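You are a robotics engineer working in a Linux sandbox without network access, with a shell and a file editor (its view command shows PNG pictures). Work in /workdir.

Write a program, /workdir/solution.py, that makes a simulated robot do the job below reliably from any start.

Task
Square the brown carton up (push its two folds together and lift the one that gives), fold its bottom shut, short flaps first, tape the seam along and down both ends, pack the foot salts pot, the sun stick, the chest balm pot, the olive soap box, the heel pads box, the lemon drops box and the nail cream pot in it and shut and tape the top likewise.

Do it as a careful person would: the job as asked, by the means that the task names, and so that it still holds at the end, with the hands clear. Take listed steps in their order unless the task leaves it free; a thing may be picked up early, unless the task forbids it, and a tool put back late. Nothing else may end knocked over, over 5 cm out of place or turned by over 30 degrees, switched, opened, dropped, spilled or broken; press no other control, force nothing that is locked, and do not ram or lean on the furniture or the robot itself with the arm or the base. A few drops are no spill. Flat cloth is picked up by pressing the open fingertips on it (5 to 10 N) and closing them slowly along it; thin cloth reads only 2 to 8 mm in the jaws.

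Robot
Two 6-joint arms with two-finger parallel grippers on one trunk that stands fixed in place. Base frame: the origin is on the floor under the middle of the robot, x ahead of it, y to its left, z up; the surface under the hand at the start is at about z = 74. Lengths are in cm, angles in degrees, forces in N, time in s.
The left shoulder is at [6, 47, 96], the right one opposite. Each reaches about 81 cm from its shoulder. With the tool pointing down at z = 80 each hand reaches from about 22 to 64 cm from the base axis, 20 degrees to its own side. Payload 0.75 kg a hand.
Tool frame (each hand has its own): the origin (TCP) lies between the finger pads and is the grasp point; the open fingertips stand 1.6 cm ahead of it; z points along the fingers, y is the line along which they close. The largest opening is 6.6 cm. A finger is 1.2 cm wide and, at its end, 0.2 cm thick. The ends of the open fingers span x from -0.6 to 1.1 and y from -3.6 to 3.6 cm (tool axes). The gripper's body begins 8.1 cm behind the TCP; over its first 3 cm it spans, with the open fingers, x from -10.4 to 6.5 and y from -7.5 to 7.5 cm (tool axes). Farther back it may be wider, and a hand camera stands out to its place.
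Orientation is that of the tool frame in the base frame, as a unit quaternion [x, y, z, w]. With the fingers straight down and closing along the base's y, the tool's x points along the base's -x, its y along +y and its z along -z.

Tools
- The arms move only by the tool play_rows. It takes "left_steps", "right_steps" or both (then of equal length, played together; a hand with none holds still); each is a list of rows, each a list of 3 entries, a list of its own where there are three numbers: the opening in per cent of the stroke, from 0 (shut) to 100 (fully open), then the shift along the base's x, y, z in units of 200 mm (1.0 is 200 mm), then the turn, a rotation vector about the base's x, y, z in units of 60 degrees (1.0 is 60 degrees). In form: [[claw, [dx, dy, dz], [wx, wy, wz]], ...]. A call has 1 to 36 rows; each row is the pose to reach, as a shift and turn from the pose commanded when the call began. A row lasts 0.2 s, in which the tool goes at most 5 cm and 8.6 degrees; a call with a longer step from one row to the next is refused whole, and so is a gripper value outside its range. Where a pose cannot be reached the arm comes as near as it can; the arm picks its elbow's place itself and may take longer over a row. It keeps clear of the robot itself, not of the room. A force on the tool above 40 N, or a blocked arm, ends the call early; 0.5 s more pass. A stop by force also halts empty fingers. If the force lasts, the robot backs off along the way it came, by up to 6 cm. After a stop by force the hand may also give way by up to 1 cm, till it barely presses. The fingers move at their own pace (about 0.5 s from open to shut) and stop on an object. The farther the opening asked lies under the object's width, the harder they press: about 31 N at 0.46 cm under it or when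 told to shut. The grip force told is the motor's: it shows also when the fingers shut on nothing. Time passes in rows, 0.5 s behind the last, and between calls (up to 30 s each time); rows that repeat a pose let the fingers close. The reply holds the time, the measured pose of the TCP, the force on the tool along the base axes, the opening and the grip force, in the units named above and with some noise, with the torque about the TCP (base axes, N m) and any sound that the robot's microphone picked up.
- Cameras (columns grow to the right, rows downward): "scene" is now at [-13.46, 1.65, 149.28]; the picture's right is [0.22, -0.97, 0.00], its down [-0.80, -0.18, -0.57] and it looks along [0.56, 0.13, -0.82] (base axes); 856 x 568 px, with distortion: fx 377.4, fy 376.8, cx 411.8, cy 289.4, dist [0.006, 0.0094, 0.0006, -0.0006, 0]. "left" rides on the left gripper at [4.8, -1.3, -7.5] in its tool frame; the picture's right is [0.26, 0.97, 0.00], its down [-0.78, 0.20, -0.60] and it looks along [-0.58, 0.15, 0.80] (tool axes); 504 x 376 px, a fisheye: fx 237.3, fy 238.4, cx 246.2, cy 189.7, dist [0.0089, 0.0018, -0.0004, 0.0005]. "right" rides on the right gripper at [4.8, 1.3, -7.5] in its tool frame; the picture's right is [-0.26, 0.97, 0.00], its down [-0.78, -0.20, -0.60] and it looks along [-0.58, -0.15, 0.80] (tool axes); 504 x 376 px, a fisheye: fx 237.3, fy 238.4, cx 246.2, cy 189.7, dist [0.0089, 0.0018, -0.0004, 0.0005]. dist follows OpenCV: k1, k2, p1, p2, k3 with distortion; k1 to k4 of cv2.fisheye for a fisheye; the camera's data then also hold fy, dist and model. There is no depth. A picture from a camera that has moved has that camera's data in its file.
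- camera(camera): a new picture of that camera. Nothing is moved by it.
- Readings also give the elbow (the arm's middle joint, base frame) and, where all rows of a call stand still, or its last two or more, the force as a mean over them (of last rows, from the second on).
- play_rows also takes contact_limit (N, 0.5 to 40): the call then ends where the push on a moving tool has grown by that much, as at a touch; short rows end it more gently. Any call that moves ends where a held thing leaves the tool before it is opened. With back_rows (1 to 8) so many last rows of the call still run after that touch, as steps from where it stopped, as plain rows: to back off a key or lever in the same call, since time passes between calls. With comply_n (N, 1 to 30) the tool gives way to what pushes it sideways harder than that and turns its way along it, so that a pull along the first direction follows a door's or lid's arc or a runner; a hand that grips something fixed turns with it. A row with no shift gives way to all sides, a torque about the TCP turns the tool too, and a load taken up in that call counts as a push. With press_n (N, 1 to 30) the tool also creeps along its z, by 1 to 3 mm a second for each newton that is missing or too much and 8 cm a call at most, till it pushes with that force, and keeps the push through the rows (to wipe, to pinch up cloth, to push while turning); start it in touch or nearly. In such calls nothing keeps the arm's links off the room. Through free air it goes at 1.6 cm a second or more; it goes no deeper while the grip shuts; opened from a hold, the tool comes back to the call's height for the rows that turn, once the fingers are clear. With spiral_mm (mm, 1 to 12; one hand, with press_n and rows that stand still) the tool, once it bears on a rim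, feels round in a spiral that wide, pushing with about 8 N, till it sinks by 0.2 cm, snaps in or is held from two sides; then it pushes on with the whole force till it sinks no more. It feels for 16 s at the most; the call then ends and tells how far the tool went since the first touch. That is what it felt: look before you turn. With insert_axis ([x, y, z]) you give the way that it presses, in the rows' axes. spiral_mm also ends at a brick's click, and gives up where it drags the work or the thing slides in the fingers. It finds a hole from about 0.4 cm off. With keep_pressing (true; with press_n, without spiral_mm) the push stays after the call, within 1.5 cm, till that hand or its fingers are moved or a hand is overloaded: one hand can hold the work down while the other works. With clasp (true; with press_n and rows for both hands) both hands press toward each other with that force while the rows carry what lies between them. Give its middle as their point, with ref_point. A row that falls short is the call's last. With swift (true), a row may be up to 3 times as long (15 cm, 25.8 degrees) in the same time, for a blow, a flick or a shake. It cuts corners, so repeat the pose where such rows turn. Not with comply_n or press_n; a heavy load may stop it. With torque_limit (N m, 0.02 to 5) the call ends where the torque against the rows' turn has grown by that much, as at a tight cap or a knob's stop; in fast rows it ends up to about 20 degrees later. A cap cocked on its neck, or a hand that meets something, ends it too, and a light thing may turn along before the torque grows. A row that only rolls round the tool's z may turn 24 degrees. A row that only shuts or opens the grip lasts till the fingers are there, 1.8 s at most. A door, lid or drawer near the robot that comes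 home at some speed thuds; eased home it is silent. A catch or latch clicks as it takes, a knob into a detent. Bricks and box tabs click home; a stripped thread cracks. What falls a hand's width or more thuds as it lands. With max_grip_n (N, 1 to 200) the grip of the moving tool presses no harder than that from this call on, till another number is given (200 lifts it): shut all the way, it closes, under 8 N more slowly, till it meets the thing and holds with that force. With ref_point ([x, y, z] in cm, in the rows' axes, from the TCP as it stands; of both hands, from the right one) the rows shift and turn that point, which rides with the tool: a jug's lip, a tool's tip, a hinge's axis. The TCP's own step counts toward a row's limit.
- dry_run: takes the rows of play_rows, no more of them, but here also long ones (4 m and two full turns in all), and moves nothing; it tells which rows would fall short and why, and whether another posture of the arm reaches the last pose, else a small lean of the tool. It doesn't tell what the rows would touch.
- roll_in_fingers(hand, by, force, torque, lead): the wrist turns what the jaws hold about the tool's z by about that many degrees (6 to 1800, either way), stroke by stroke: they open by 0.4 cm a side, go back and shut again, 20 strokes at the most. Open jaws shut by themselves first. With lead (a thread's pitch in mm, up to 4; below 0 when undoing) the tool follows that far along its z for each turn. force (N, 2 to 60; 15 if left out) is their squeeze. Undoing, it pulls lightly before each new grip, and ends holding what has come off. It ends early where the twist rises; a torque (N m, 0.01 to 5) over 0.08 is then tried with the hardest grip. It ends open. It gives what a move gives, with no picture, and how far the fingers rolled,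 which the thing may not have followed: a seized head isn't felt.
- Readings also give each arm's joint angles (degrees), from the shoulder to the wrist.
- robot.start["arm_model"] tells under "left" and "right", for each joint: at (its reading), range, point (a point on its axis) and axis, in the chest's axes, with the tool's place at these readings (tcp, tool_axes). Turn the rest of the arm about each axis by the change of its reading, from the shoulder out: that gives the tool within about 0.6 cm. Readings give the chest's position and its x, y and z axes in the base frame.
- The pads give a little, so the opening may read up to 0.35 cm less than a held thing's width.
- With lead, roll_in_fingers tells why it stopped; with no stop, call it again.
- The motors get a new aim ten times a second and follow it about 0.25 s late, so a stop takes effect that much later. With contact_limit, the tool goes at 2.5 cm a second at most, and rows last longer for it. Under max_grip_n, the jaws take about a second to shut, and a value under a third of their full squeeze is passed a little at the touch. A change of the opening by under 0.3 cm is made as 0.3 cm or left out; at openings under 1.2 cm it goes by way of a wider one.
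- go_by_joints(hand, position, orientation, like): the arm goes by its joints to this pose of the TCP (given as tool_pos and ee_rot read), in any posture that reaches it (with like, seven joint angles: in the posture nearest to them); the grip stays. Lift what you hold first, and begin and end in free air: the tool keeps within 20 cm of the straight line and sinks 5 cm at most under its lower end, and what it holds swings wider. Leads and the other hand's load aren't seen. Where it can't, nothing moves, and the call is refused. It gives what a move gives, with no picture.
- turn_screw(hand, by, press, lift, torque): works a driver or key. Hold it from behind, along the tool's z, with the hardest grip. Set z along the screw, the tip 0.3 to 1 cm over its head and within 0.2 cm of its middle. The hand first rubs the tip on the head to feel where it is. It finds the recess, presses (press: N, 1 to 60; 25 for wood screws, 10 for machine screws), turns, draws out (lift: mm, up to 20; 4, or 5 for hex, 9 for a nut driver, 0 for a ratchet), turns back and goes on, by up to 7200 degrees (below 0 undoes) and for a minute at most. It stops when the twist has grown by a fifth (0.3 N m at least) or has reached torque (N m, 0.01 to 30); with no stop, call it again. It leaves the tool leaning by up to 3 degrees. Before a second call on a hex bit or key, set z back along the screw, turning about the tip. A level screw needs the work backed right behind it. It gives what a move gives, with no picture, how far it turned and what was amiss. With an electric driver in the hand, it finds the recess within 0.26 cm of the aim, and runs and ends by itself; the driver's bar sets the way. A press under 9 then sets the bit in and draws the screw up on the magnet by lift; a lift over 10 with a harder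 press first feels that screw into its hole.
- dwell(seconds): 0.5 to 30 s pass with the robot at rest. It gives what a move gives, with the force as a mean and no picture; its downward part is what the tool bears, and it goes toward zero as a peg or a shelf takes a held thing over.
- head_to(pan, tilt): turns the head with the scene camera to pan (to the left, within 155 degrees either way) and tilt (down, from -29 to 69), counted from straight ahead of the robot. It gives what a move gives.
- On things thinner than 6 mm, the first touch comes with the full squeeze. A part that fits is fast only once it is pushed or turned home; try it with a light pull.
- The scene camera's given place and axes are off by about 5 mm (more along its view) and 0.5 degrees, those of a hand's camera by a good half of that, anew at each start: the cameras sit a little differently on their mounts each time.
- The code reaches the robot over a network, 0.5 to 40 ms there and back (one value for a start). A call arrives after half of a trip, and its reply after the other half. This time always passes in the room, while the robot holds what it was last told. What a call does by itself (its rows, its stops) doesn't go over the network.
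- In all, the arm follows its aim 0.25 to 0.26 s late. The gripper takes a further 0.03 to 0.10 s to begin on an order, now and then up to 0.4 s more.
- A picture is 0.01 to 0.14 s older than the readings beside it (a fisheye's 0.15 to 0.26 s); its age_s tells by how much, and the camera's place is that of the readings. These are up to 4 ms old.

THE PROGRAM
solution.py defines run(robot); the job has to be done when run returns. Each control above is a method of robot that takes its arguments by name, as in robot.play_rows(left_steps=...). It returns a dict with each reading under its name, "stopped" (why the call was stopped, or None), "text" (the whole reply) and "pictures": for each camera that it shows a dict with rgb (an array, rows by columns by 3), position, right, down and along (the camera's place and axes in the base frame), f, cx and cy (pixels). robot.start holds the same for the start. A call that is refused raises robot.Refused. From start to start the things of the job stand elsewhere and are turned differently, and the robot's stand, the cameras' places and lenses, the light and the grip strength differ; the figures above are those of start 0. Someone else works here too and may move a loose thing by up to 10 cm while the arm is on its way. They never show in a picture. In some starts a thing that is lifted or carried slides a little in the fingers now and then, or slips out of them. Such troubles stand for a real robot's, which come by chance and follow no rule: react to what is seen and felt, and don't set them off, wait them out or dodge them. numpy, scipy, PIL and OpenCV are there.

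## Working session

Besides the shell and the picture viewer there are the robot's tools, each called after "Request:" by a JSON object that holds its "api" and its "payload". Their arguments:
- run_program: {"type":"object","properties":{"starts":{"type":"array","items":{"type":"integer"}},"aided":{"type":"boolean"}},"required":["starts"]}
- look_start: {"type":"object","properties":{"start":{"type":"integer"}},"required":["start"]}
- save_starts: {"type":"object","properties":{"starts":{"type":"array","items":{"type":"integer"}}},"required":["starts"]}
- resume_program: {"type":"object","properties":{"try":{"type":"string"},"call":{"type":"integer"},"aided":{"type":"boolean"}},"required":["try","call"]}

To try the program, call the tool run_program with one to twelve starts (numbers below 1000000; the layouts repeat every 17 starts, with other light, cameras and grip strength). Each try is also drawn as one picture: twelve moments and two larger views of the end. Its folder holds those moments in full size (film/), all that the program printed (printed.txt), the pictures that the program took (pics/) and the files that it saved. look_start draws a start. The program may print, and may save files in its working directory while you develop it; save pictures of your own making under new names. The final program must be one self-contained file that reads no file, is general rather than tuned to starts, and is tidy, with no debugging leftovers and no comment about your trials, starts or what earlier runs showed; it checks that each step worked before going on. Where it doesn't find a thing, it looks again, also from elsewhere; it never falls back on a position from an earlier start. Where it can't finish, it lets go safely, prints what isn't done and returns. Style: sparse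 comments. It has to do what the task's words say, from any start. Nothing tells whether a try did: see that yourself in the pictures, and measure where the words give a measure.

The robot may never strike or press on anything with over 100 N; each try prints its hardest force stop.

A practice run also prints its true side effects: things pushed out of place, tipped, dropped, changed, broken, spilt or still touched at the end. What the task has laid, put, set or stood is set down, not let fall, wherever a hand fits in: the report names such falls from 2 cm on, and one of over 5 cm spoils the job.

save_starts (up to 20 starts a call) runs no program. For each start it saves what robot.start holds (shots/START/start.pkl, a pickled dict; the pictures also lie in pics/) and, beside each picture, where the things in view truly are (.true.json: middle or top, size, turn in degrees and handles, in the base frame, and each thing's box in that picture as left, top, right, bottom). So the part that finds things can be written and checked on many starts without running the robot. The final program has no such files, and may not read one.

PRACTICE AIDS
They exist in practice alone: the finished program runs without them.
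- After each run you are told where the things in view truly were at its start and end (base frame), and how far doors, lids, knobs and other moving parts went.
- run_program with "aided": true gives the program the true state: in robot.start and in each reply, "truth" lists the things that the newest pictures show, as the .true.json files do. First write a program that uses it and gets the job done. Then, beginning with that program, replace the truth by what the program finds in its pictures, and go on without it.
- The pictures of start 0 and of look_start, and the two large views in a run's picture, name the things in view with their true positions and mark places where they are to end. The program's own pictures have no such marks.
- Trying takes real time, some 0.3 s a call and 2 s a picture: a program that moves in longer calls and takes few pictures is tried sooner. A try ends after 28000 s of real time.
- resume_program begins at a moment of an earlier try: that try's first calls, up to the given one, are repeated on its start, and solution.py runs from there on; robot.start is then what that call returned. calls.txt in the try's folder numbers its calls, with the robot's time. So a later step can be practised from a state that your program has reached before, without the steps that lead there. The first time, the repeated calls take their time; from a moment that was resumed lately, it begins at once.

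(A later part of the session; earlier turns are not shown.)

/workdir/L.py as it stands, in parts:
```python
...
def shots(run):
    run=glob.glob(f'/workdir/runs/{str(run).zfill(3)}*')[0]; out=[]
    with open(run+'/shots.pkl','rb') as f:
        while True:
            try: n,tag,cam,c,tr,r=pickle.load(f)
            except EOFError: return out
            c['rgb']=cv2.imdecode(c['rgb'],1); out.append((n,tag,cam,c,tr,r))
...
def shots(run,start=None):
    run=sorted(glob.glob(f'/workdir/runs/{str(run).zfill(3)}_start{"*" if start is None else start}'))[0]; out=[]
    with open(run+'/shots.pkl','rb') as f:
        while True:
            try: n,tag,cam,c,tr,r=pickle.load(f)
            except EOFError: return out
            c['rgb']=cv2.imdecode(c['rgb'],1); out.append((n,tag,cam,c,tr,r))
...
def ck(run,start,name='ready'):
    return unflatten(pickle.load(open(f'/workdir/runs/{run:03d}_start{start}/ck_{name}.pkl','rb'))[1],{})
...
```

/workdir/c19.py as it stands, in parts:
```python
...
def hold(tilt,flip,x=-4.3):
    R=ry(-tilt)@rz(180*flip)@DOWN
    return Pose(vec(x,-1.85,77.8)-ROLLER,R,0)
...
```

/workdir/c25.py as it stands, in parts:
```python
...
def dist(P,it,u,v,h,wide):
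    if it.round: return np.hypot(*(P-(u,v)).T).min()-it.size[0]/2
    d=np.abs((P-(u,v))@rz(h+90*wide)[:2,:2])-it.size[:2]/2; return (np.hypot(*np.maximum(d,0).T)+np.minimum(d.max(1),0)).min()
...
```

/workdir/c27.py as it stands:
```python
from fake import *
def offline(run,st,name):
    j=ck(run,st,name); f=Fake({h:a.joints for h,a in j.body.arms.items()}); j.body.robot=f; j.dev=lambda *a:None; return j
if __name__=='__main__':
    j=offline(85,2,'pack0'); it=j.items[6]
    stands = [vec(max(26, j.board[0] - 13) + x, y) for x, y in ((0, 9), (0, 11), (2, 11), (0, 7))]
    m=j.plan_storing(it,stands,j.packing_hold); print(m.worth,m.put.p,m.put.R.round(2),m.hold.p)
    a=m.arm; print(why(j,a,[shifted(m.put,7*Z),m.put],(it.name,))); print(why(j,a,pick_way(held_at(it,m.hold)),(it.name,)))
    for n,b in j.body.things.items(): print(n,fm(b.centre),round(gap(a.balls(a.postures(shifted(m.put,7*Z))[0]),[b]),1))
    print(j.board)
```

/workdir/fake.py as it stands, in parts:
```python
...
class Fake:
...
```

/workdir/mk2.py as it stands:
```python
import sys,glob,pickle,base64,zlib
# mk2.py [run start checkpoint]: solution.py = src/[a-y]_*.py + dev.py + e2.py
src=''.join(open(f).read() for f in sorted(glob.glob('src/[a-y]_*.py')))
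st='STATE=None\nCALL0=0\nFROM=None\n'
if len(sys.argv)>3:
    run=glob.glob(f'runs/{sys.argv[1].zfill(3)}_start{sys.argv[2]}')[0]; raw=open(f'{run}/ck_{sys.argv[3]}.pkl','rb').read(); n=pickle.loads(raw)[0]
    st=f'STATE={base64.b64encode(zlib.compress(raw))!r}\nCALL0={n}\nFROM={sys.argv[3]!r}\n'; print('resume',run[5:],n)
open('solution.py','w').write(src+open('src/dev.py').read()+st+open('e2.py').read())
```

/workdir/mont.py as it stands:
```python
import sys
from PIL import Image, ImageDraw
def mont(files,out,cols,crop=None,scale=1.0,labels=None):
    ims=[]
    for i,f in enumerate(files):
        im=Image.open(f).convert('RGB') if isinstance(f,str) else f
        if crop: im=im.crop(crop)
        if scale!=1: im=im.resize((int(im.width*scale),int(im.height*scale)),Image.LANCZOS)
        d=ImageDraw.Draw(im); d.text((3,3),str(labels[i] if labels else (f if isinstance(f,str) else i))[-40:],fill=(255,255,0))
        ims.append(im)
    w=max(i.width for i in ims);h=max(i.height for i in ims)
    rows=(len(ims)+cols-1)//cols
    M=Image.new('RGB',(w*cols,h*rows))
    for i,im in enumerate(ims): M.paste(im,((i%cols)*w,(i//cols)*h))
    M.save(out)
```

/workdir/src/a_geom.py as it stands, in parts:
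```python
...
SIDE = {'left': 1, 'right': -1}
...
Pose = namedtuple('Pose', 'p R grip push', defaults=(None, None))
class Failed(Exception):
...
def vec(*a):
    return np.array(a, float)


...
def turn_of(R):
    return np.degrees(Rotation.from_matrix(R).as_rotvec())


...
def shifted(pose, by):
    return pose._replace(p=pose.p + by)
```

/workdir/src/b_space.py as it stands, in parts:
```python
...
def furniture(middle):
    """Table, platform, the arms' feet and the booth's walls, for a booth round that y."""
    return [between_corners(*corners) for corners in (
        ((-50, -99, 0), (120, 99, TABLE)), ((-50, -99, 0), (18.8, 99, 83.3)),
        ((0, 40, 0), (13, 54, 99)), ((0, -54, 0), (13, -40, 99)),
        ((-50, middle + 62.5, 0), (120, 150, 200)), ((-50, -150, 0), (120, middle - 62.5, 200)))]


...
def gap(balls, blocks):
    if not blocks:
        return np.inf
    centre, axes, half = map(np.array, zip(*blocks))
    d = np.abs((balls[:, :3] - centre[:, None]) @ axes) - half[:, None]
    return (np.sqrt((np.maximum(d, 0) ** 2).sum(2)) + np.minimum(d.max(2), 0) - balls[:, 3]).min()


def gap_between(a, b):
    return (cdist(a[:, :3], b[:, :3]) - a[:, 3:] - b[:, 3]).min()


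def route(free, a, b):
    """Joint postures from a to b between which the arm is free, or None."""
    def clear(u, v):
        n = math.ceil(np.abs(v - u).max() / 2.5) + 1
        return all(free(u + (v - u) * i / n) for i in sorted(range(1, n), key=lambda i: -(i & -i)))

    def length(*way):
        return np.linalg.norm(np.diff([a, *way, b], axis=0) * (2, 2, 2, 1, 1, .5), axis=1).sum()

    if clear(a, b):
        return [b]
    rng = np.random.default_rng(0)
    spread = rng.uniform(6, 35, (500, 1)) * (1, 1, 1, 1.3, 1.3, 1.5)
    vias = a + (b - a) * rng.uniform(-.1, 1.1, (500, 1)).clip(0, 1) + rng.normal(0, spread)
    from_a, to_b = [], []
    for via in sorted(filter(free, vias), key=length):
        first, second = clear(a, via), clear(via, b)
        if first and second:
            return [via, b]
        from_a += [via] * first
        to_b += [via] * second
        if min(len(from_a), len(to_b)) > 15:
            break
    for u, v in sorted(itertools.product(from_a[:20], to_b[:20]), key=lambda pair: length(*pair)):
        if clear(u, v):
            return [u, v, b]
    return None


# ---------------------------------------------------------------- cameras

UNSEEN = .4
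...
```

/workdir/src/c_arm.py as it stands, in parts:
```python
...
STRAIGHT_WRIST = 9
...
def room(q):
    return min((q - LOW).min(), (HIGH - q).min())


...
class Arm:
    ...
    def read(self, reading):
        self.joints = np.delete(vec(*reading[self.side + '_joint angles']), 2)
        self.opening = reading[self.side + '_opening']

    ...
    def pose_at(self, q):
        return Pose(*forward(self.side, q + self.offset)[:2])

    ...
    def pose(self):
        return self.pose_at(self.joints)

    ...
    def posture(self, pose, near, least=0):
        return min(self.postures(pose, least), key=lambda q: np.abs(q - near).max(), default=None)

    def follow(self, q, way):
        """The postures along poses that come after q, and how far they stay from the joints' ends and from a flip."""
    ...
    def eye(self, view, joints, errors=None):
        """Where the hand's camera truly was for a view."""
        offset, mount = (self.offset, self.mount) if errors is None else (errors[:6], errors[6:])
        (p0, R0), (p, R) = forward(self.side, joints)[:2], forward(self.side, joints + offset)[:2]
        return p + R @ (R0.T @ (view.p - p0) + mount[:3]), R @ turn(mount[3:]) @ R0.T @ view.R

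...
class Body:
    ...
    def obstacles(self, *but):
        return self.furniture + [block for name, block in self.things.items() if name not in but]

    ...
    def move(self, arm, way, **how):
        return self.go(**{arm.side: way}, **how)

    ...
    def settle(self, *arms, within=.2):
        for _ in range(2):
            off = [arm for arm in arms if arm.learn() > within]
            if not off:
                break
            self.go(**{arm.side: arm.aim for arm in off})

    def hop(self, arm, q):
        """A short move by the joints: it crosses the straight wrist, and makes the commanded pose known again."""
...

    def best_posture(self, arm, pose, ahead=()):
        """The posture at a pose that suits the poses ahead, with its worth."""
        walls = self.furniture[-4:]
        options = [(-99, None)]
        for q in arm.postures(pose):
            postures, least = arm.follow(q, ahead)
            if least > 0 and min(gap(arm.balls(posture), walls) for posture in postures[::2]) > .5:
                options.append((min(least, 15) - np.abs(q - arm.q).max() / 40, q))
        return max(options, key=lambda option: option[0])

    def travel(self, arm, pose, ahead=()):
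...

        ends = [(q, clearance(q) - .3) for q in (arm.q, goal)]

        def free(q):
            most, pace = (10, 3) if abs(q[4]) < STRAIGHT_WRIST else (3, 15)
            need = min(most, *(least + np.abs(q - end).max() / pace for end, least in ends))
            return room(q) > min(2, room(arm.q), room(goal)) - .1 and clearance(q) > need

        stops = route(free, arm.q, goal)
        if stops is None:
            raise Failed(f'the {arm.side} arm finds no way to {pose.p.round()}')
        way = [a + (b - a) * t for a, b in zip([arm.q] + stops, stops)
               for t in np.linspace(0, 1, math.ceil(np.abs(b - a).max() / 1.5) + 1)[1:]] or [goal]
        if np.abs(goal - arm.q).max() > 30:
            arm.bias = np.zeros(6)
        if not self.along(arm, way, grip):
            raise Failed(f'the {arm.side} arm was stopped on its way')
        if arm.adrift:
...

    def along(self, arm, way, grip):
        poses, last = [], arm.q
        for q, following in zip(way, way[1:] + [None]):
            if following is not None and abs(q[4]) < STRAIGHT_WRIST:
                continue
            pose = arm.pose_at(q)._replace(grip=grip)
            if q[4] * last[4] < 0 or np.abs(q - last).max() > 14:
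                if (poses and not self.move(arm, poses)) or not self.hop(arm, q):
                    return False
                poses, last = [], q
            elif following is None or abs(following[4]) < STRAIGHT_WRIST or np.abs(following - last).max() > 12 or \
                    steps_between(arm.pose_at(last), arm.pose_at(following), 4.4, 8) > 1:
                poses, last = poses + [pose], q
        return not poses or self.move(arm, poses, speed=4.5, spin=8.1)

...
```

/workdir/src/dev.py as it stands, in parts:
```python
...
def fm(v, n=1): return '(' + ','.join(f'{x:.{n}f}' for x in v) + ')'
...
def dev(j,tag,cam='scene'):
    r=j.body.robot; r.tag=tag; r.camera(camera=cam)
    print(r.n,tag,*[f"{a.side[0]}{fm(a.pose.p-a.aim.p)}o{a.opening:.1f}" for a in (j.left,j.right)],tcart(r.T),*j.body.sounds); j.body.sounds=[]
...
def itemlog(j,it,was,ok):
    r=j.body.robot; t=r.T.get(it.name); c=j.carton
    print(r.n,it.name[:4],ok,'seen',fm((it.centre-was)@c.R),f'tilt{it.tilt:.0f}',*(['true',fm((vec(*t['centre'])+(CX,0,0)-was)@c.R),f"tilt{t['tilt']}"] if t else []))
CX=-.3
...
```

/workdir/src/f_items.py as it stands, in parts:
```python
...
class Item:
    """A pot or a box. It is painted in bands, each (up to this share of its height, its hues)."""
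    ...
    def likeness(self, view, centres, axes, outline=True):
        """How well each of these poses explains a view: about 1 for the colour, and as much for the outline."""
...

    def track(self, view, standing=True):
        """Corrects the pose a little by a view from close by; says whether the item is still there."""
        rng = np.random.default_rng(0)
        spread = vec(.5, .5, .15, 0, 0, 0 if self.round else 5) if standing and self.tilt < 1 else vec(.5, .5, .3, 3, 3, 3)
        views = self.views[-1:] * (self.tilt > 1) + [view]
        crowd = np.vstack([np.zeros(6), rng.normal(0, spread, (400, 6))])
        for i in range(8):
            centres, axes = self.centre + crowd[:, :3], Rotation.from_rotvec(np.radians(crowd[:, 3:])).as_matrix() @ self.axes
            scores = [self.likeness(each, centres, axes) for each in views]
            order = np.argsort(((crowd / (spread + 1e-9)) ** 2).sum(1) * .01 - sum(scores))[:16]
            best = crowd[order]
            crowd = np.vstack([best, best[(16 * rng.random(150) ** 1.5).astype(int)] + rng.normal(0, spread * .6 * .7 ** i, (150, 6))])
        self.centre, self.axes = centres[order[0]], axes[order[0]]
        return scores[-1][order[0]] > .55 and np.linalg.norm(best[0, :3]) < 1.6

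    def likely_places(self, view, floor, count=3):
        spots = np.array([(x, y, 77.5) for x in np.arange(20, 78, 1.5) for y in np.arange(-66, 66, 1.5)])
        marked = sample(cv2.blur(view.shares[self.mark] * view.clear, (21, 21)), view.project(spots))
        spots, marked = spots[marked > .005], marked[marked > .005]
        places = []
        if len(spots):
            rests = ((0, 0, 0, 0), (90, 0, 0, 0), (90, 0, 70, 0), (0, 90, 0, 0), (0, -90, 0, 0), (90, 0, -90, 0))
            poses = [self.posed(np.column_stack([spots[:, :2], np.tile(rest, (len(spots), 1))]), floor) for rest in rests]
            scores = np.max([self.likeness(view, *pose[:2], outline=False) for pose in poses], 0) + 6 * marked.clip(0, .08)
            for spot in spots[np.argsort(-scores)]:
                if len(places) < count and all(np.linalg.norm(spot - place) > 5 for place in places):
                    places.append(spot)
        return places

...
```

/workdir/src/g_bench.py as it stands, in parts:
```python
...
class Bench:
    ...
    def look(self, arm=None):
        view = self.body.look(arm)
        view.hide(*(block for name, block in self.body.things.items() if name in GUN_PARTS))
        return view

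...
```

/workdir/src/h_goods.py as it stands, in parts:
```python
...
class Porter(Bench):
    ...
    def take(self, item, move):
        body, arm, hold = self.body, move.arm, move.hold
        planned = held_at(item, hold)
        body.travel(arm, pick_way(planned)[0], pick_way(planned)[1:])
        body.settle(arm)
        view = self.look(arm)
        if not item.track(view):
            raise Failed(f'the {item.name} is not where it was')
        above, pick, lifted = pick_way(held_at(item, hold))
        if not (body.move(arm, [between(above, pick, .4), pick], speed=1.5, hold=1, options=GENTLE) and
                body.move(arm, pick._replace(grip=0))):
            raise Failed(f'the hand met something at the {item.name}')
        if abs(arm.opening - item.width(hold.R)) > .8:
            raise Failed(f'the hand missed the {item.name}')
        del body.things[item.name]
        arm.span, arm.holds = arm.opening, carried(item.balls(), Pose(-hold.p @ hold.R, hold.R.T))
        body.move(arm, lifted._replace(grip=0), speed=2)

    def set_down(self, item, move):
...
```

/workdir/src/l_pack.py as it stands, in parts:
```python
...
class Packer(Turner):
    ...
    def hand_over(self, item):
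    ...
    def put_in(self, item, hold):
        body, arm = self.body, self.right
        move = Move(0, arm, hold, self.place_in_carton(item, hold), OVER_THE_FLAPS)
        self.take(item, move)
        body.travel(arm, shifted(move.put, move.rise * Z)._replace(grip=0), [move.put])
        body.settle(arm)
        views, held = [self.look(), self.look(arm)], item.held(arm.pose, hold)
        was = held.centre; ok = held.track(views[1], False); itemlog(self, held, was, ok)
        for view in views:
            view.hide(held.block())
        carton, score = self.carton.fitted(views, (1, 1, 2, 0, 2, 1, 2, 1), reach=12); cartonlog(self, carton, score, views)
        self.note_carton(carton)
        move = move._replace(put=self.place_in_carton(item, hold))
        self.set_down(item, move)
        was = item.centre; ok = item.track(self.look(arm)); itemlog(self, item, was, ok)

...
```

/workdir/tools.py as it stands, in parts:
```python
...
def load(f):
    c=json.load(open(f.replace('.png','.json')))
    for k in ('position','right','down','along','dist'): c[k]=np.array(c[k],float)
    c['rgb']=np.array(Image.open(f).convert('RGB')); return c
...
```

```bash
cd /workdir && python - <<'E'
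s=open('src/b_space.py').read()
s=s.replace('''def route(free, a, b):
    """Joint postures from a to b between which the arm is free, or None."""''','''def route(free, a, b, hints):
    """Joint postures from a to b between which the arm is free, or None. Hints are postures worth trying."""''')
s=s.replace('''    from_a, to_b = [], []
    for via in sorted(filter(free, vias), key=length):''','''    near_hints = [hint + rng.normal(0, 6, 6) for hint in hints for _ in range(10)]
    from_a, to_b = [], []
    for via in [*filter(free, hints), *sorted(filter(free, [*vias, *near_hints]), key=length)]:''')
s=s.replace('''    for u, v in sorted(itertools.product(from_a[:20], to_b[:20]), key=lambda pair: length(*pair)):
        if clear(u, v):
            return [u, v, b]
    return None''','''    for u, v in sorted(itertools.product(from_a[:20], to_b[:20]), key=lambda pair: length(*pair)):
        if clear(u, v):
            return [u, v, b]
    for u, v in itertools.product(from_a[:3], to_b[:3]):
        onward = route(free, u, v, []) if hints else None
        if onward:
            return [u, *onward, b]
    return None''')
open('src/b_space.py','w').write(s)
s=open('src/c_arm.py').read()
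s=s.replace("        stops = route(free, arm.q, goal)\n","""        raised = [arm.posture(shifted(arm.pose_at(q), up * Z), q) for up in (8, 16) for q in (arm.q, goal)]
        stops = route(free, arm.q, goal, [q for q in raised if q is not None])
""")
open('src/c_arm.py','w').write(s)
E
python mk2.py 85 2 pack0
```

```text
resume 085_start2 497
```

```bash
cd /workdir && cat > c28.py <<'E'
from c27 import *
import time
j=offline(85,2,'pack0')
Item.track=lambda *a:True; j.look=lambda *a:None; j.carrying=lambda a:True
class F2(Fake):
    def reply(s):
        r=Fake.reply(s)
        for h in SIDE: r[h+'_opening']=max(r[h+'_opening'],s.w)
        return r
F2.w=4.2; j.body.robot=F2(j.body.robot.q)
o=route
def route(*a):
    t=time.time(); r=o(*a); print('route',None if r is None else len(r),round(time.time()-t,1),fm(a[1],0),fm(a[2],0)); return r
import L; L.route=route
j.hand_over(j.items[6])
E
OMP_NUM_THREADS=1 python c28.py
```

```text
route 1 0.0 (40,53,26,26,126,-144) (10,-19,106,8,94,12)
route 1 0.0 (15,-19,105,-2,91,15) (51,20,127,-65,52,-47)
route None 0.3 (43,9,124,-61,54,-65) (45,3,126,-117,-36,85)
route None 0.3 (43,9,124,-61,54,-65) (45,-5,118,-134,-46,107)
route None 0.4 (43,9,124,-61,54,-65) (41,16,125,-93,-32,54)
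route None 0.4 (43,-1,118,-53,63,-80) (45,3,126,-117,-36,85)
route None 0.4 (43,-1,118,-53,63,-80) (45,-5,118,-134,-46,107)
route None 0.5 (43,-1,118,-53,63,-80) (41,16,125,-93,-32,54)
route None 0.3 (42,19,124,-69,39,-23) (45,3,126,-117,-36,85)
route None 0.3 (42,19,124,-69,39,-23) (45,-5,118,-134,-46,107)
route None 0.2 (42,19,124,-69,39,-23) (41,16,125,-93,-32,54)
route None 3.3 (43,22,127,-71,47,-48) (45,15,129,-92,-33,56)
route None 0.3 (43,9,124,-61,54,-65) (45,3,126,-117,-36,85)
route None 0.3 (43,9,124,-61,54,-65) (45,-5,118,-134,-46,107)
route None 0.4 (43,9,124,-61,54,-65) (41,16,125,-93,-32,54)
route None 0.4 (43,-1,118,-53,63,-80) (45,3,126,-117,-36,85)
route None 0.4 (43,-1,118,-53,63,-80) (45,-5,118,-134,-46,107)
route None 0.5 (43,-1,118,-53,63,-80) (41,16,125,-93,-32,54)
route None 0.2 (42,19,124,-69,39,-23) (45,3,126,-117,-36,85)
route None 0.3 (42,19,124,-69,39,-23) (45,-5,118,-134,-46,107)
route None 0.2 (42,19,124,-69,39,-23) (41,16,125,-93,-32,54)
route None 3.3 (43,22,127,-71,47,-48) (45,15,129,-92,-33,56)
route None 0.3 (43,9,124,-61,54,-65) (45,3,126,-117,-36,85)
route None 0.3 (43,9,124,-61,54,-65) (45,-5,118,-134,-46,107)
route None 0.4 (43,9,124,-61,54,-65) (41,16,125,-93,-32,54)
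route None 0.4 (43,-1,118,-53,63,-80) (45,3,126,-117,-36,85)
route None 0.4 (43,-1,118,-53,63,-80) (45,-5,118,-134,-46,107)
route None 0.5 (43,-1,118,-53,63,-80) (41,16,125,-93,-32,54)
route None 0.2 (42,19,124,-69,39,-23) (45,3,126,-117,-36,85)
route None 0.3 (42,19,124,-69,39,-23) (45,-5,118,-134,-46,107)
route None 0.2 (42,19,124,-69,39,-23) (41,16,125,-93,-32,54)
route None 3.3 (43,22,127,-71,47,-48) (45,15,129,-92,-33,56)Traceback (most recent call last):
  File "/workdir/c28.py", line 15, in <module>
    j.hand_over(j.items[6])
    ~~~~~~~~~~~^^^^^^^^^^^^
  File "<string>", line 1879, in hand_over
  File "<string>", line 1361, in set_down
  File "<string>", line 538, in travel
L.Failed: the left arm finds no way to [28. 11. 85.]
```

```bash
cd /workdir && python - <<'E'
s=open('src/b_space.py').read()
s=s.replace('''def route(free, a, b, hints):
    """Joint postures from a to b between which the arm is free, or None. Hints are postures worth trying."""''','''def route(free, a, b, detour):
    """Joint postures from a to b between which the arm is free, or None. The detour is the last resort."""''')
s=s.replace('''    near_hints = [hint + rng.normal(0, 6, 6) for hint in hints for _ in range(10)]
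    from_a, to_b = [], []
    for via in [*filter(free, hints), *sorted(filter(free, [*vias, *near_hints]), key=length)]:''','''    from_a, to_b = [], []
    for via in sorted(filter(free, [*vias, *detour]), key=length):''')
s=s.replace('''    for u, v in itertools.product(from_a[:3], to_b[:3]):
        onward = route(free, u, v, []) if hints else None
        if onward:
            return [u, *onward, b]
    return None''','''    way, rest = [a], [*from_a[:3], *filter(free, detour), *to_b[:3], b]
    while rest:
        reached = [i for i, via in enumerate(rest) if clear(way[-1], via)]
        if not reached:
            return None
        way, rest = way + [rest[reached[-1]]], rest[reached[-1] + 1:]
    return way[1:]''')
open('src/b_space.py','w').write(s)
s=open('src/c_arm.py').read()
a=s.index("    def best_posture("); b=s.index("    def along(")
s=s[:a]+'''    def fit_postures(self, arm, pose, ahead):
        """The postures at a pose that suit the poses ahead, the best first."""
        walls, options = self.furniture[-4:], []
        for q in arm.postures(pose):
            postures, least = arm.follow(q, ahead)
            if least > 0 and min(gap(arm.balls(posture), walls) for posture in postures[::2]) > .5:
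                options.append((np.abs(q - arm.q).max() / 40 + 2 * (q[4] * arm.q[4] < 0) - min(least, 15), q))
        return [q for _, q in sorted(options, key=lambda option: option[0])]

    def stops_to(self, arm, goal, grip):
        blocks, other = self.obstacles(), self.other(arm).balls(self.other(arm).q)

        def clearance(q):
            balls = arm.balls(q, grip)
            return min(gap(balls, blocks), gap_between(balls, other) - 1)

        ends = [(q, clearance(q) - .3) for q in (arm.q, goal)]

        def free(q):
            most, pace = (10, 3) if abs(q[4]) < STRAIGHT_WRIST else (3, 15)
            need = min(most, *(least + np.abs(q - end).max() / pace for end, least in ends))
            return room(q) > min(2, room(arm.q), room(goal)) - .1 and clearance(q) > need

        def rising(q):
            raised = [arm.posture(shifted(arm.pose_at(q), up * Z), q) for up in (8, 16)]
            return [via for via in raised if via is not None] + [vec(q0, -20, 80, *q[3:]) for q0 in (q[0], 15)]

        return route(free, arm.q, goal, rising(arm.q) + rising(goal)[::-1])

    def travel(self, arm, pose, ahead=()):
        """Goes to a pose round everything that is known."""
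        grip = arm.grip if pose.grip is None else pose.grip
        for goal in self.fit_postures(arm, pose, ahead):
            if np.abs(goal - arm.q).max() < .5 and grip == arm.grip:
                return
            stops = self.stops_to(arm, goal, grip)
            if stops:
                break
        else:
            raise Failed(f'the {arm.side} arm finds no way to {pose.p.round()}')
        way = [a + (b - a) * t for a, b in zip([arm.q] + stops, stops)
               for t in np.linspace(0, 1, math.ceil(np.abs(b - a).max() / 1.5) + 1)[1:]] or [goal]
        if np.abs(goal - arm.q).max() > 30:
            arm.bias = np.zeros(6)
        if not self.along(arm, way, grip):
            raise Failed(f'the {arm.side} arm was stopped on its way')
        if arm.adrift:
            self.hop(arm, goal)
        self.move(arm, pose)

'''+s[b:]
open('src/c_arm.py','w').write(s)
E
grep -n best_posture src/*.py; OMP_NUM_THREADS=1 python c28.py; python mk2.py 85 2 pack0
```

```text
route 1 0.0 (40,53,26,26,126,-144) (10,-19,106,8,94,12)
route 1 0.0 (15,-19,105,-2,91,15) (51,20,127,-65,52,-47)
route 2 0.1 (43,22,127,-71,47,-48) (45,15,129,88,28,-124)
route 1 0.0 (45,15,129,88,28,-124) (15,-19,105,-2,91,15)
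resume 085_start2 497
```

Request:
{"api": "resume_program", "payload": {"try": "085_start2", "call": 497, "aided": true}}

```text
start 2: the program crashed; ended at 799 s after 32 calls; force stops 0; side effects: none; picture: runs/086_start2/film.png
truly, at the start (base frame, cm): foot salts pot middle [58.5, 2.2, 77.9], turned 83.0 degrees; brown carton inside top [33.0, 1.0, 82.7], turned -90.0 degrees; sun stick middle [53.9, -34.2, 78.8], turned -14.0 degrees; chest balm pot middle [51.5, 26.4, 77.0], turned 97.0 degrees; olive soap box middle [30.3, 26.1, 78.6], turned 143.0 degrees; heel pads box middle [57.8, -24.8, 77.2], turned -108.0 degrees; lemon drops box middle [27.2, -32.7, 77.9], turned -98.0 degrees; nail cream pot middle [37.4, 28.8, 77.4], turned -21.0 degrees; brown carton back wall middle [37.5, -14.0, 76.0], turned to 178.0 degrees (shut 90.0, open 0.0); brown carton back bottom flap middle [28.6, -14.0, 76.0], turned to 0.0 degrees (shut 90.0, open 0.0); packing board middle [37.5, -6.5, 74.4], turned -90.0 degrees; brown carton back top flap middle [46.4, -14.0, 76.0], turned to 0.0 degrees (shut 90.0, open 0.0); brown carton front bottom flap middle [28.6, 1.0, 75.1], turned to 0.0 degrees (shut 90.0, open 0.0); brown carton left wall middle [37.5, 4.5, 75.7], turned to 2.0 degrees (shut 90.0, open 0.0); brown carton left bottom flap middle [29.0, 4.5, 75.7], turned to 0.0 degrees (shut 90.0, open 0.0); brown carton front top flap middle [46.4, 1.0, 75.1], turned to 0.0 degrees (shut 90.0, open 0.0)
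truly, at the end (base frame, cm): brown carton middle [46.3, -2.0, 80.1], turned -43.0 degrees; foot salts pot middle [53.8, 32.3, 78.6], turned 47.0 degrees; brown carton inside top [41.0, -7.6, 75.7], turned -43.0 degrees; sun stick middle [50.2, -57.7, 77.9], turned -104.0 degrees; chest balm pot middle [38.2, -10.2, 77.4], turned 171.0 degrees; olive soap box middle [49.6, 45.2, 77.7], turned 180.0 degrees; heel pads box middle [26.6, -58.0, 77.5], turned 93.0 degrees; lemon drops box middle [42.8, -57.8, 77.0], turned -180.0 degrees; nail cream pot middle [28.5, 11.4, 76.9], turned 157.0 degrees; brown carton front top flap middle [48.1, 0.0, 87.9], turned to -45.8 degrees (shut 90.0, open 0.0); brown carton left top flap middle [33.0, -0.1, 88.6], turned to 0.0 degrees (shut 90.0, open 0.0); brown carton right top flap middle [49.3, -15.5, 88.6], turned to -0.0 degrees (shut 90.0, open 0.0); brown carton back top flap middle [34.1, -15.7, 87.6], turned to -51.0 degrees (shut 90.0, open 0.0); brown carton left wall middle [33.0, -0.1, 80.1], turned to 87.9 degrees (shut 90.0, open 0.0); brown carton right wall middle [49.3, -15.5, 80.1], turned to 87.9 degrees (shut 90.0, open 0.0); brown carton back wall middle [36.1, -13.6, 80.1], turned to 92.1 degrees (shut 90.0, open 0.0)
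truly, parts that move: brown carton back wall turns from 90 (shut) to 0 (open) degrees: 178 at the start, 92.1 to 178 on the way, 92.1 at the end; brown carton back bottom flap turns from 90 (shut) to 0 (open) degrees: 0 at the start, 0 to 90.2 on the way, 90.2 at the end; brown carton back top flap turns from 90 (shut) to 0 (open) degrees: 0 at the start, -51.1 to 0 on the way, -51 at the end; brown carton front bottom flap turns from 90 (shut) to 0 (open) degrees: 0 at the start, 0 to 90.2 on the way, 90.2 at the end; brown carton left wall turns from 90 (shut) to 0 (open) degrees: 2 at the start, 2 to 87.9 on the way, 87.9 at the end; brown carton left bottom flap turns from 90 (shut) to 0 (open) degrees: 0 at the start, 0 to 89.9 on the way, 89.9 at the end; brown carton front top flap turns from 90 (shut) to 0 (open) degrees: 0 at the start, -45.8 to 0 on the way, -45.8 at the end; brown carton left top flap turns from 90 (shut) to 0 (open) degrees: 0 at the start, 0 to 0 on the way, 0 at the end
STOP 523 stopped in row 3 (right hand): the held thing left the tool; the commanded pose is now the measured one
529 nail False seen (-0.1,-0.2,-0.2) tilt3 true (1.0,22.6,-19.2) tilt88
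529 carton (41.0,-7.6,47.9,0.0,-46.1,0.1,-49.8,-2.5) 60 (40.9,-7.6,47.7) (41.0,-7.6,47.9) [41.0, -7.6, 75.7] -43.0
Traceback (most recent call last):
  File "solution.py", line 2037, in run
    for name,f in STEPS[names.index(FROM)+1 if FROM else 0:]: f(j); save(j,name)
                                                              ~^^^
  File "solution.py", line 2032, in <lambda>
    ('spread',lambda j:(j.spread_flaps(),seen(j))),*[('pack%d'%i,lambda j,n=n:j.pack(n)) for i,n in enumerate(PLACES)],('raised',lambda j:(j.raise_flaps(),seen(j)))]
                                                                              ~~~~~~^^^
  File "solution.py", line 1908, in pack
    self.put_in(item, self.packing_hold(item))
    ~~~~~~~~~~~^^^^^^^^^^^^^^^^^^^^^^^^^^^^^^^
  File "solution.py", line 1901, in put_in
    self.set_down(item, move)
    ~~~~~~~~~~~~~^^^^^^^^^^^^
  File "solution.py", line 1366, in set_down
    raise Failed(f'the {item.name} slipped')
<run_path>.Failed: the nail cream pot slipped
```

```bash
cd /workdir && cat > c29.py <<'E'
from L import *
def forces(run,st):
    out=[]
    with open(glob.glob(f'/workdir/runs/{run:03d}_start{st}')[0]+'/forces.pkl','rb') as f:
        while True:
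            try: out.append(pickle.load(f))
            except EOFError: return out
if __name__=='__main__':
  j=ck(85,2,'pack0'); ims=[]
  for run in (85,86):
    for s in shots(run,2):
        T={t['name']:t for t in s[4]}
        if s[2]!='scene':
            a=j.body.arms[s[2]]; P=a.pose_at(np.delete(vec(*s[5][s[2]+'_joint angles']),2))
            print(run,s[0],s[2],fm(P.p),fm(P.R[:,2],2),s[5][s[2]+'_opening'],[(n[:4],t['centre'],t['tilt']) for n,t in T.items() if n[:4] in('nail','ches')]); ims.append(Image.fromarray(s[3]['rgb']))
    for n,stop,row in forces(run,2):
        if n in range(480,486) or n in range(519,525):
            h,q,e,F,M,_=row[1]; print('   ',n,fm(j.right.pose_at(q).p),fm(e),fm(F))
  mont(ims,'v/a.png',3)
E
OMP_NUM_THREADS=1 python c29.py
```

```text
85 462 left (32.2,35.4,85.8) (0.00,-0.01,-1.00) 6.57 [('ches', [32.7, 35.4, 77.0], 0), ('nail', [42.6, 35.4, 77.4], 0)]
85 479 right (25.9,7.3,85.0) (0.25,0.43,-0.87) 6.55 [('ches', [29.0, 10.9, 77.0], 0), ('nail', [42.6, 35.4, 77.4], 0)]
85 488 right (37.7,-10.1,96.9) (-0.50,-0.11,-0.86) 4.88 [('ches', [37.7, -10.0, 95.0], 1), ('nail', [42.6, 35.4, 77.4], 0)]
85 497 right (37.9,-10.2,97.3) (-0.48,-0.11,-0.87) 6.07 [('ches', [38.2, -10.2, 77.4], 0), ('nail', [42.6, 35.4, 77.4], 0)]
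85 503 left (37.5,31.7,83.0) (0.56,0.46,-0.69) 6.58 [('ches', [38.2, -10.2, 77.4], 0), ('nail', [42.6, 35.4, 77.4], 0)]
    480 (28.5,10.4,79.1) (-0.0,-0.3,-1.1,-0.4,-0.2,0.5) (-3.8,-8.9,3.2)
    481 (28.7,10.5,79.1) (0.1,-0.3,-1.0,-0.2,-0.1,-0.0) (-2.6,-7.6,2.8)
    482 (28.3,9.5,83.1) (0.2,-2.3,-0.1,0.4,0.1,-0.1) (4.2,11.1,-6.1)
    483 (38.2,-10.3,96.9) (0.2,-0.9,-0.2,0.3,-0.1,-0.1) (0.8,0.3,1.4)
    484 (38.1,-10.3,96.9) (0.2,-0.8,-0.5,0.3,-0.0,0.0) (-11.3,-9.8,-2.8)
    485 (37.8,-9.7,96.9) (0.2,-2.6,0.2,0.2,-0.2,0.0) (7.4,5.5,-2.3)
86 503 left (37.5,31.6,83.0) (0.56,0.45,-0.69) 6.58 [('ches', [38.2, -10.2, 77.4], 0), ('nail', [42.6, 35.4, 77.4], 0)]
86 520 right (25.9,7.3,85.9) (0.25,0.43,-0.87) 6.57 [('ches', [38.2, -10.2, 77.4], 0), ('nail', [28.5, 11.2, 77.0], 88)]
86 529 right (44.0,-4.7,97.7) (0.45,0.22,-0.87) 0.0 [('ches', [38.2, -10.2, 77.4], 0), ('nail', [28.5, 11.4, 76.9], 88)]
    519 (25.9,7.3,85.9) (0.2,-2.1,-0.2,0.3,-0.4,-0.3) (4.0,10.9,-2.6)
    521 (27.8,11.2,79.7) (-0.1,-0.5,-0.6,-0.1,-0.6,0.4) (-3.8,-8.6,4.0)
    522 (27.8,11.4,79.7) (-0.1,-0.6,-0.5,0.0,-0.1,0.2) (0.1,-2.0,3.2)
    523 (27.2,10.0,83.6) (0.1,-2.2,-0.7,-0.1,0.5,0.3) (-0.6,-1.5,-0.5)
    524 (44.0,-5.0,97.1) (0.3,-2.0,-1.1,-0.5,0.3,0.1) (8.6,9.1,-0.6)
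```

View /workdir/v/a.png

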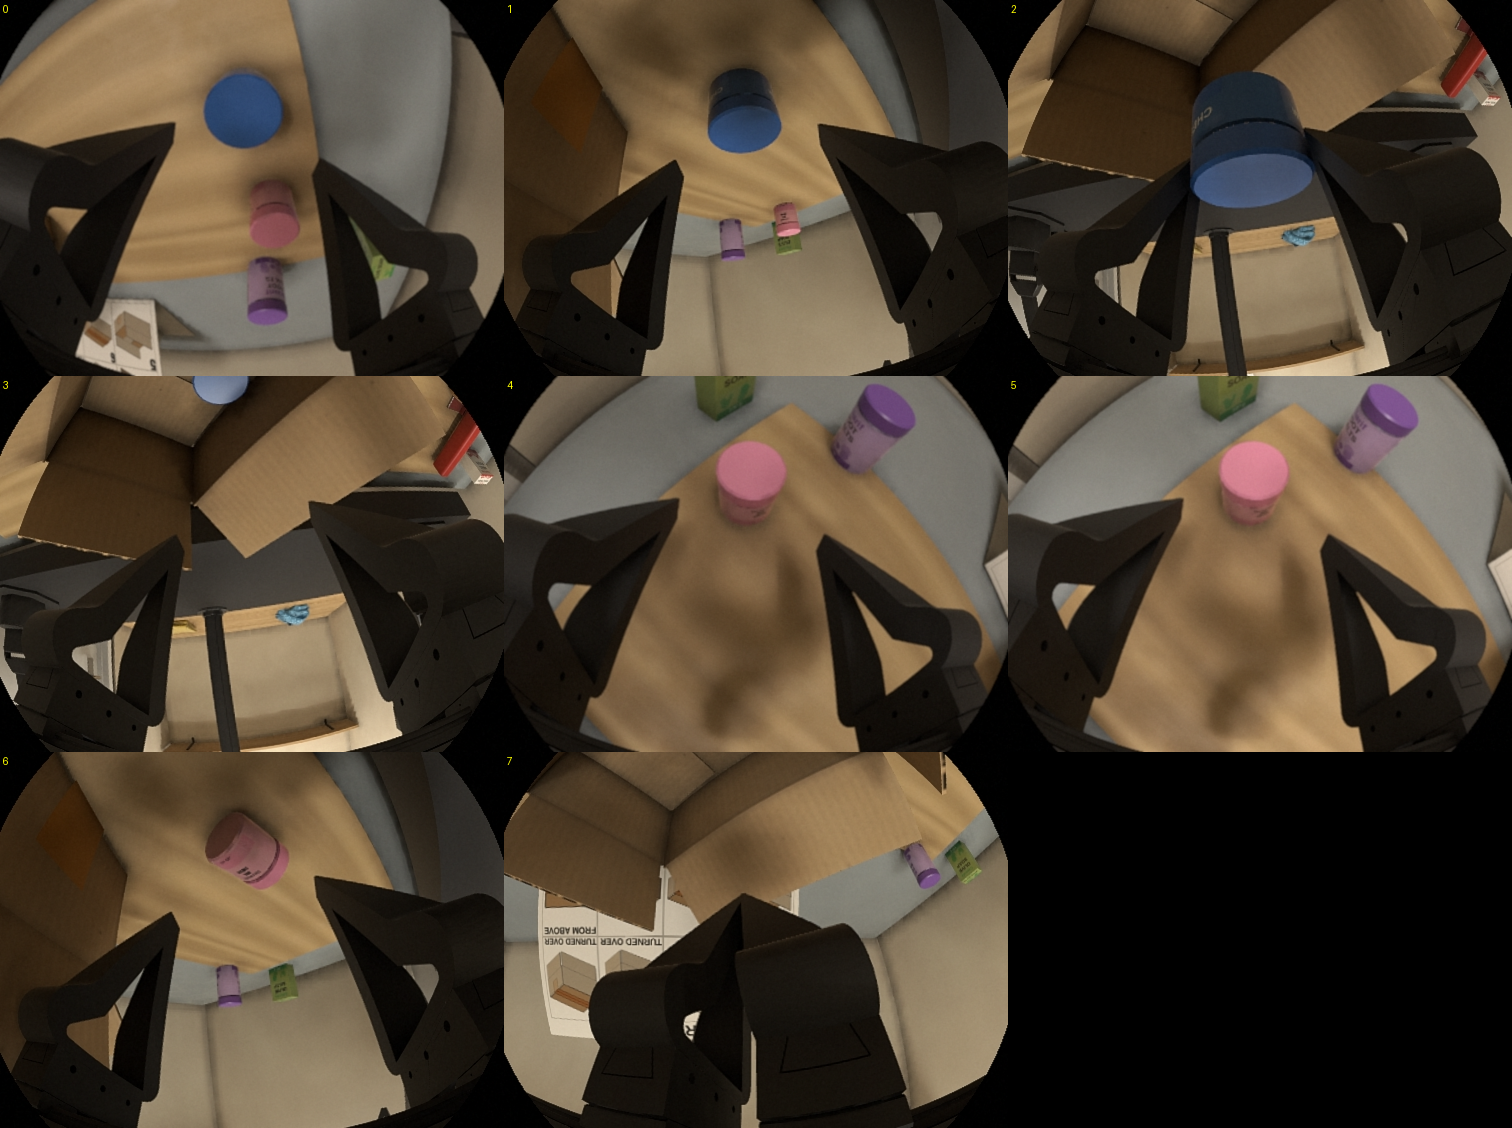

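```bash
cd /workdir && cat > c30.py <<'E'
from c29 import *
j=ck(85,2,'pack0')
for n,stop,row in forces(86,2):
    if 503<n<516:
        h,q,e,F,M,_=row[0]; P=j.left.pose_at(q); print('   ',n,fm(P.p),fm(P.R[:,2],2),fm(q,0),fm(e),fm(F))
E
OMP_NUM_THREADS=1 python c30.py; sed -n 503,516p runs/086_start2/calls.txt; ls runs/086_start2/film
```

```text
    504 (42.3,36.0,77.2) (0.53,0.52,-0.67) (41,33,123,-76,48,-37) (0.3,-0.4,-0.5,0.0,-0.2,0.2) (-4.1,2.3,4.4)
    505 (42.5,35.8,77.2) (0.54,0.51,-0.67) (41,33,123,-77,47,-37) (0.3,-0.5,-0.3,0.5,0.2,-0.3) (-1.7,0.7,3.8)
    506 (41.3,34.9,81.9) (0.53,0.51,-0.67) (43,24,124,-69,51,-46) (0.2,-1.9,0.4,0.6,0.3,-0.3) (4.9,-4.5,-6.9)
    507 (27.7,11.6,84.3) (-0.01,-0.70,-0.72) (45,16,130,87,28,-124) (-0.2,-1.4,-0.0,0.9,-0.1,-0.4) (6.2,-4.9,-4.9)
    508 (27.8,11.6,84.3) (-0.01,-0.70,-0.72) (45,16,130,87,28,-124) (-0.2,-1.3,-0.1,0.7,0.1,-0.5) (4.9,-4.4,-5.1)
    509 (28.0,11.3,84.9) (-0.00,-0.71,-0.71) (45,15,129,88,28,-124) (-0.4,-1.3,-0.8,0.7,0.5,-0.6) (-0.1,-1.5,-5.4)
    510 (28.4,11.3,79.2) (0.01,-0.71,-0.71) (45,26,129,106,30,-145) (-0.2,-0.2,-0.3,0.7,0.7,-0.8) (-3.4,4.0,3.7)
    511 (28.5,11.3,77.9) (0.02,-0.71,-0.70) (45,28,129,110,30,-149) (-0.2,-0.2,-0.5,-0.1,0.8,-0.2) (-3.6,3.0,2.7)
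    512 (28.5,11.3,77.9) (0.02,-0.71,-0.70) (45,28,129,110,30,-150) (-0.3,-0.2,-0.4,-0.2,0.9,0.1) (0.4,-1.5,0.7)
    513 (28.4,11.3,84.8) (0.01,-0.71,-0.70) (45,16,129,89,28,-125) (-0.1,-1.8,-0.1,-0.8,0.1,0.8) (2.6,-2.4,-4.8)
    514 (31.1,41.0,107.3) (-0.02,0.01,-1.00) (15,-18,106,-2,91,15) (-0.2,-0.7,-1.2,0.1,0.4,0.2) (0.5,-0.8,-4.6)
    515 (31.1,41.1,107.4) (-0.02,0.01,-1.00) (14,-18,106,-2,91,15) (-0.0,-0.7,-1.0,-0.0,0.3,0.0) (0.2,0.2,-4.4)
503 758.1 s camera
504 760.3 s play_rows
505 763.0 s play_rows
506 764.1 s play_rows
507 767.8 s play_rows
508 768.5 s play_rows
509 769.3 s play_rows
510 770.5 s play_rows
511 771.8 s play_rows
512 773.2 s play_rows
513 774.7 s play_rows
514 778.8 s play_rows
515 779.5 s play_rows
516 783.8 s play_rows
00_682s.png
01_682s.png
02_719s.png
03_719s.png
04_757s.png
05_757s.png
06_798s.png
07_798s.png
08_799s.png
09_799s.png
10_799s.png
11_799s.png
```

View /workdir/runs/086_start2/film.png

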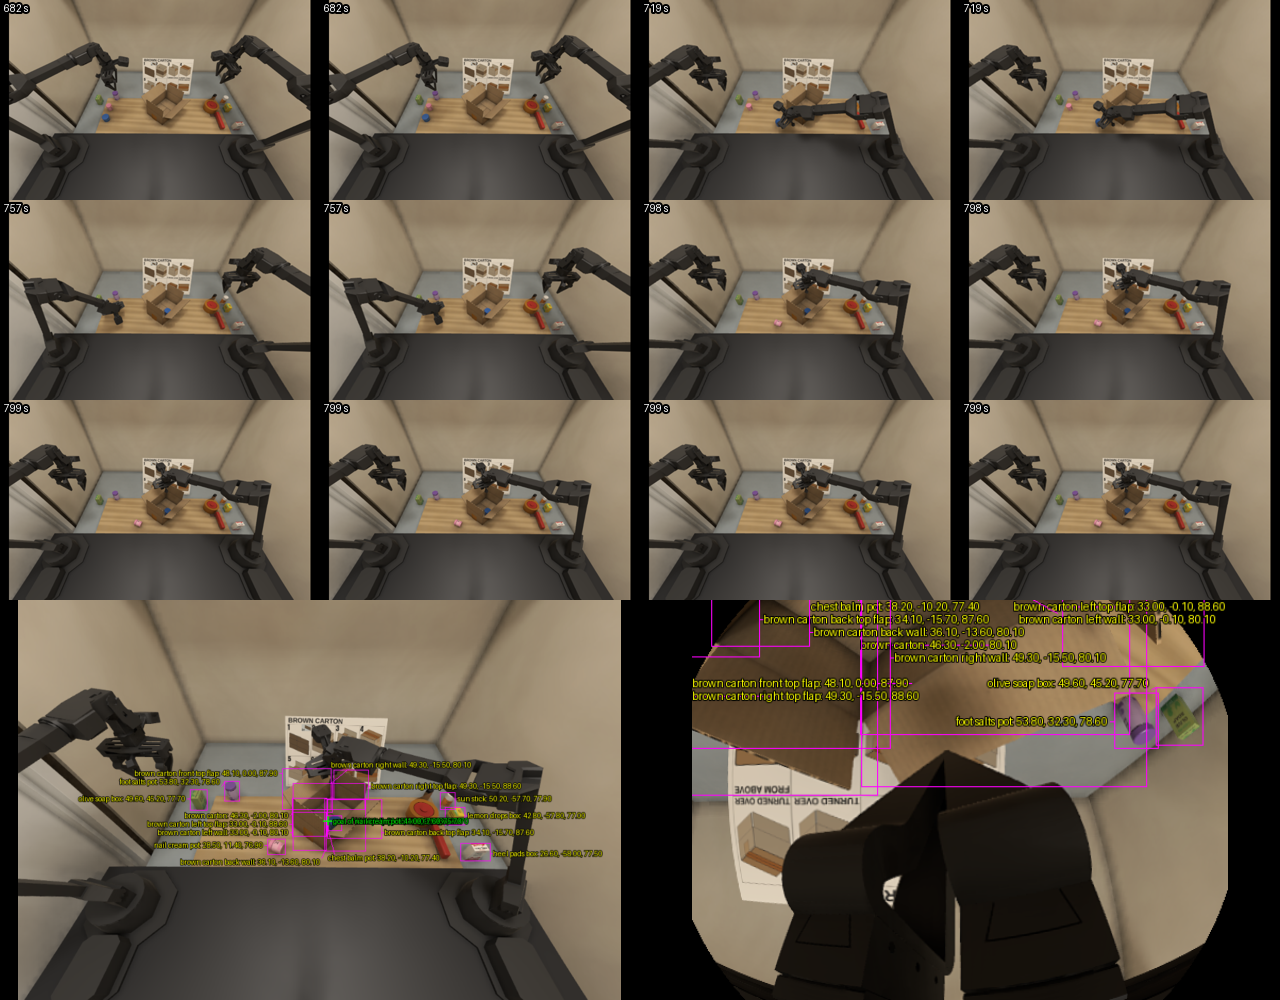

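```bash
cd /workdir && python - <<'E'
s=open('src/f_items.py').read()
a=s.index("    def track("); b=s.index("    def likely_places")
s=s[:a]+'''    def adjust(self, views, spread, about):
        """Shifts and turns it, in the axes of a pose and about that, to suit the views; returns how well the last one does."""
        rng = np.random.default_rng(0)
        crowd = np.vstack([np.zeros(6), rng.normal(0, spread, (600, 6))])
        for i in range(9):
            turns = Rotation.from_rotvec(np.radians(crowd[:, 3:] @ about.R.T)).as_matrix()
            centres, axes = about.p + turns @ (self.centre - about.p) + crowd[:, :3] @ about.R.T, turns @ self.axes
            scores = [self.likeness(view, centres, axes) for view in views]
            order = np.argsort(((crowd / (spread + 1e-9)) ** 2).sum(1) * .01 - sum(scores))[:16]
            best = crowd[order]
            crowd = np.vstack([best, best[(16 * rng.random(150) ** 1.5).astype(int)] + rng.normal(0, spread * .6 * .7 ** i, (150, 6))])
        self.centre, self.axes = centres[order[0]], axes[order[0]]
        return scores[-1][order[0]]

    def track(self, view):
        """Corrects the pose a little by a view from close by; says whether the item is still there."""
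        was, upright = Pose(self.centre, np.eye(3)), self.tilt < 1
        spread = vec(.5, .5, .15, 0, 0, 0 if self.round else 5) if upright else vec(.5, .5, .3, 3, 3, 3)
        score = self.adjust(self.views[-1:] * (not upright) + [view], spread, was); self.score = score
        return score > .55 and math.dist(was.p, self.centre) < 1.6

    def hold_seen(self, view, tool, hold):
        """How it sits in the fingers, as the hand's own camera shows it."""
        held = self.held(tool, hold)
        self.score = held.adjust([view], vec(.5, .1, .5, 1, 25, 2), tool)
        return hold._replace(p=(tool.p - held.centre) @ held.axes, R=held.axes.T @ tool.R)

'''+s[b:]
open('src/f_items.py','w').write(s)
s=open('src/h_goods.py').read()
s=s.replace("        body.move(arm, lifted._replace(grip=0), speed=2)\n","        body.move(arm, lifted._replace(grip=0), speed=2); holdlog(self, item, arm, hold)\n")
s=s.replace("                body.settle(arm)\n                if not body.move(arm, near","                body.settle(arm); holdlog(self, item, arm, move.hold)\n                if not body.move(arm, near")
s=s.replace("        view = self.look(arm)\n        if not item.track(view):","        view = self.look(arm); was = item.centre; ok = item.track(view); itemlog(self, item, was, ok)\n        if not ok:")
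open('src/h_goods.py','w').write(s)
s=open('src/l_pack.py').read()
s=s.replace("        was = held.centre; ok = held.track(views[1], False); itemlog(self, held, was, ok)\n","")
open('src/l_pack.py','w').write(s)
s=open('src/dev.py').read()
s=s.replace("print(r.n,it.name[:4],ok,'seen'","print(r.n,it.name[:4],ok,f'{it.score:.2f}','seen'")
s+='''def holdlog(j,it,arm,hold):
    r=j.body.robot; r.tag='hold'; P=arm.pose; h=it.hold_seen(j.look(arm),P,hold); a,b=it.held(P,hold),it.held(P,h); t=r.T.get(it.name)
    print(r.n,'hold',it.name[:4],f'{it.score:.2f} o{arm.opening:.1f}',fm((b.centre-a.centre)@P.R),fm(turn_of(b.axes@a.axes.T)@P.R,0),f'tilt{b.tilt:.0f}',*(['true',fm((vec(*t['centre'])+(CX,0,0)-a.centre)@P.R),f"tilt{t['tilt']}"] if t else []))
'''
open('src/dev.py','w').write(s)
E
python mk2.py 85 2 pack0
```

```text
resume 085_start2 497
```

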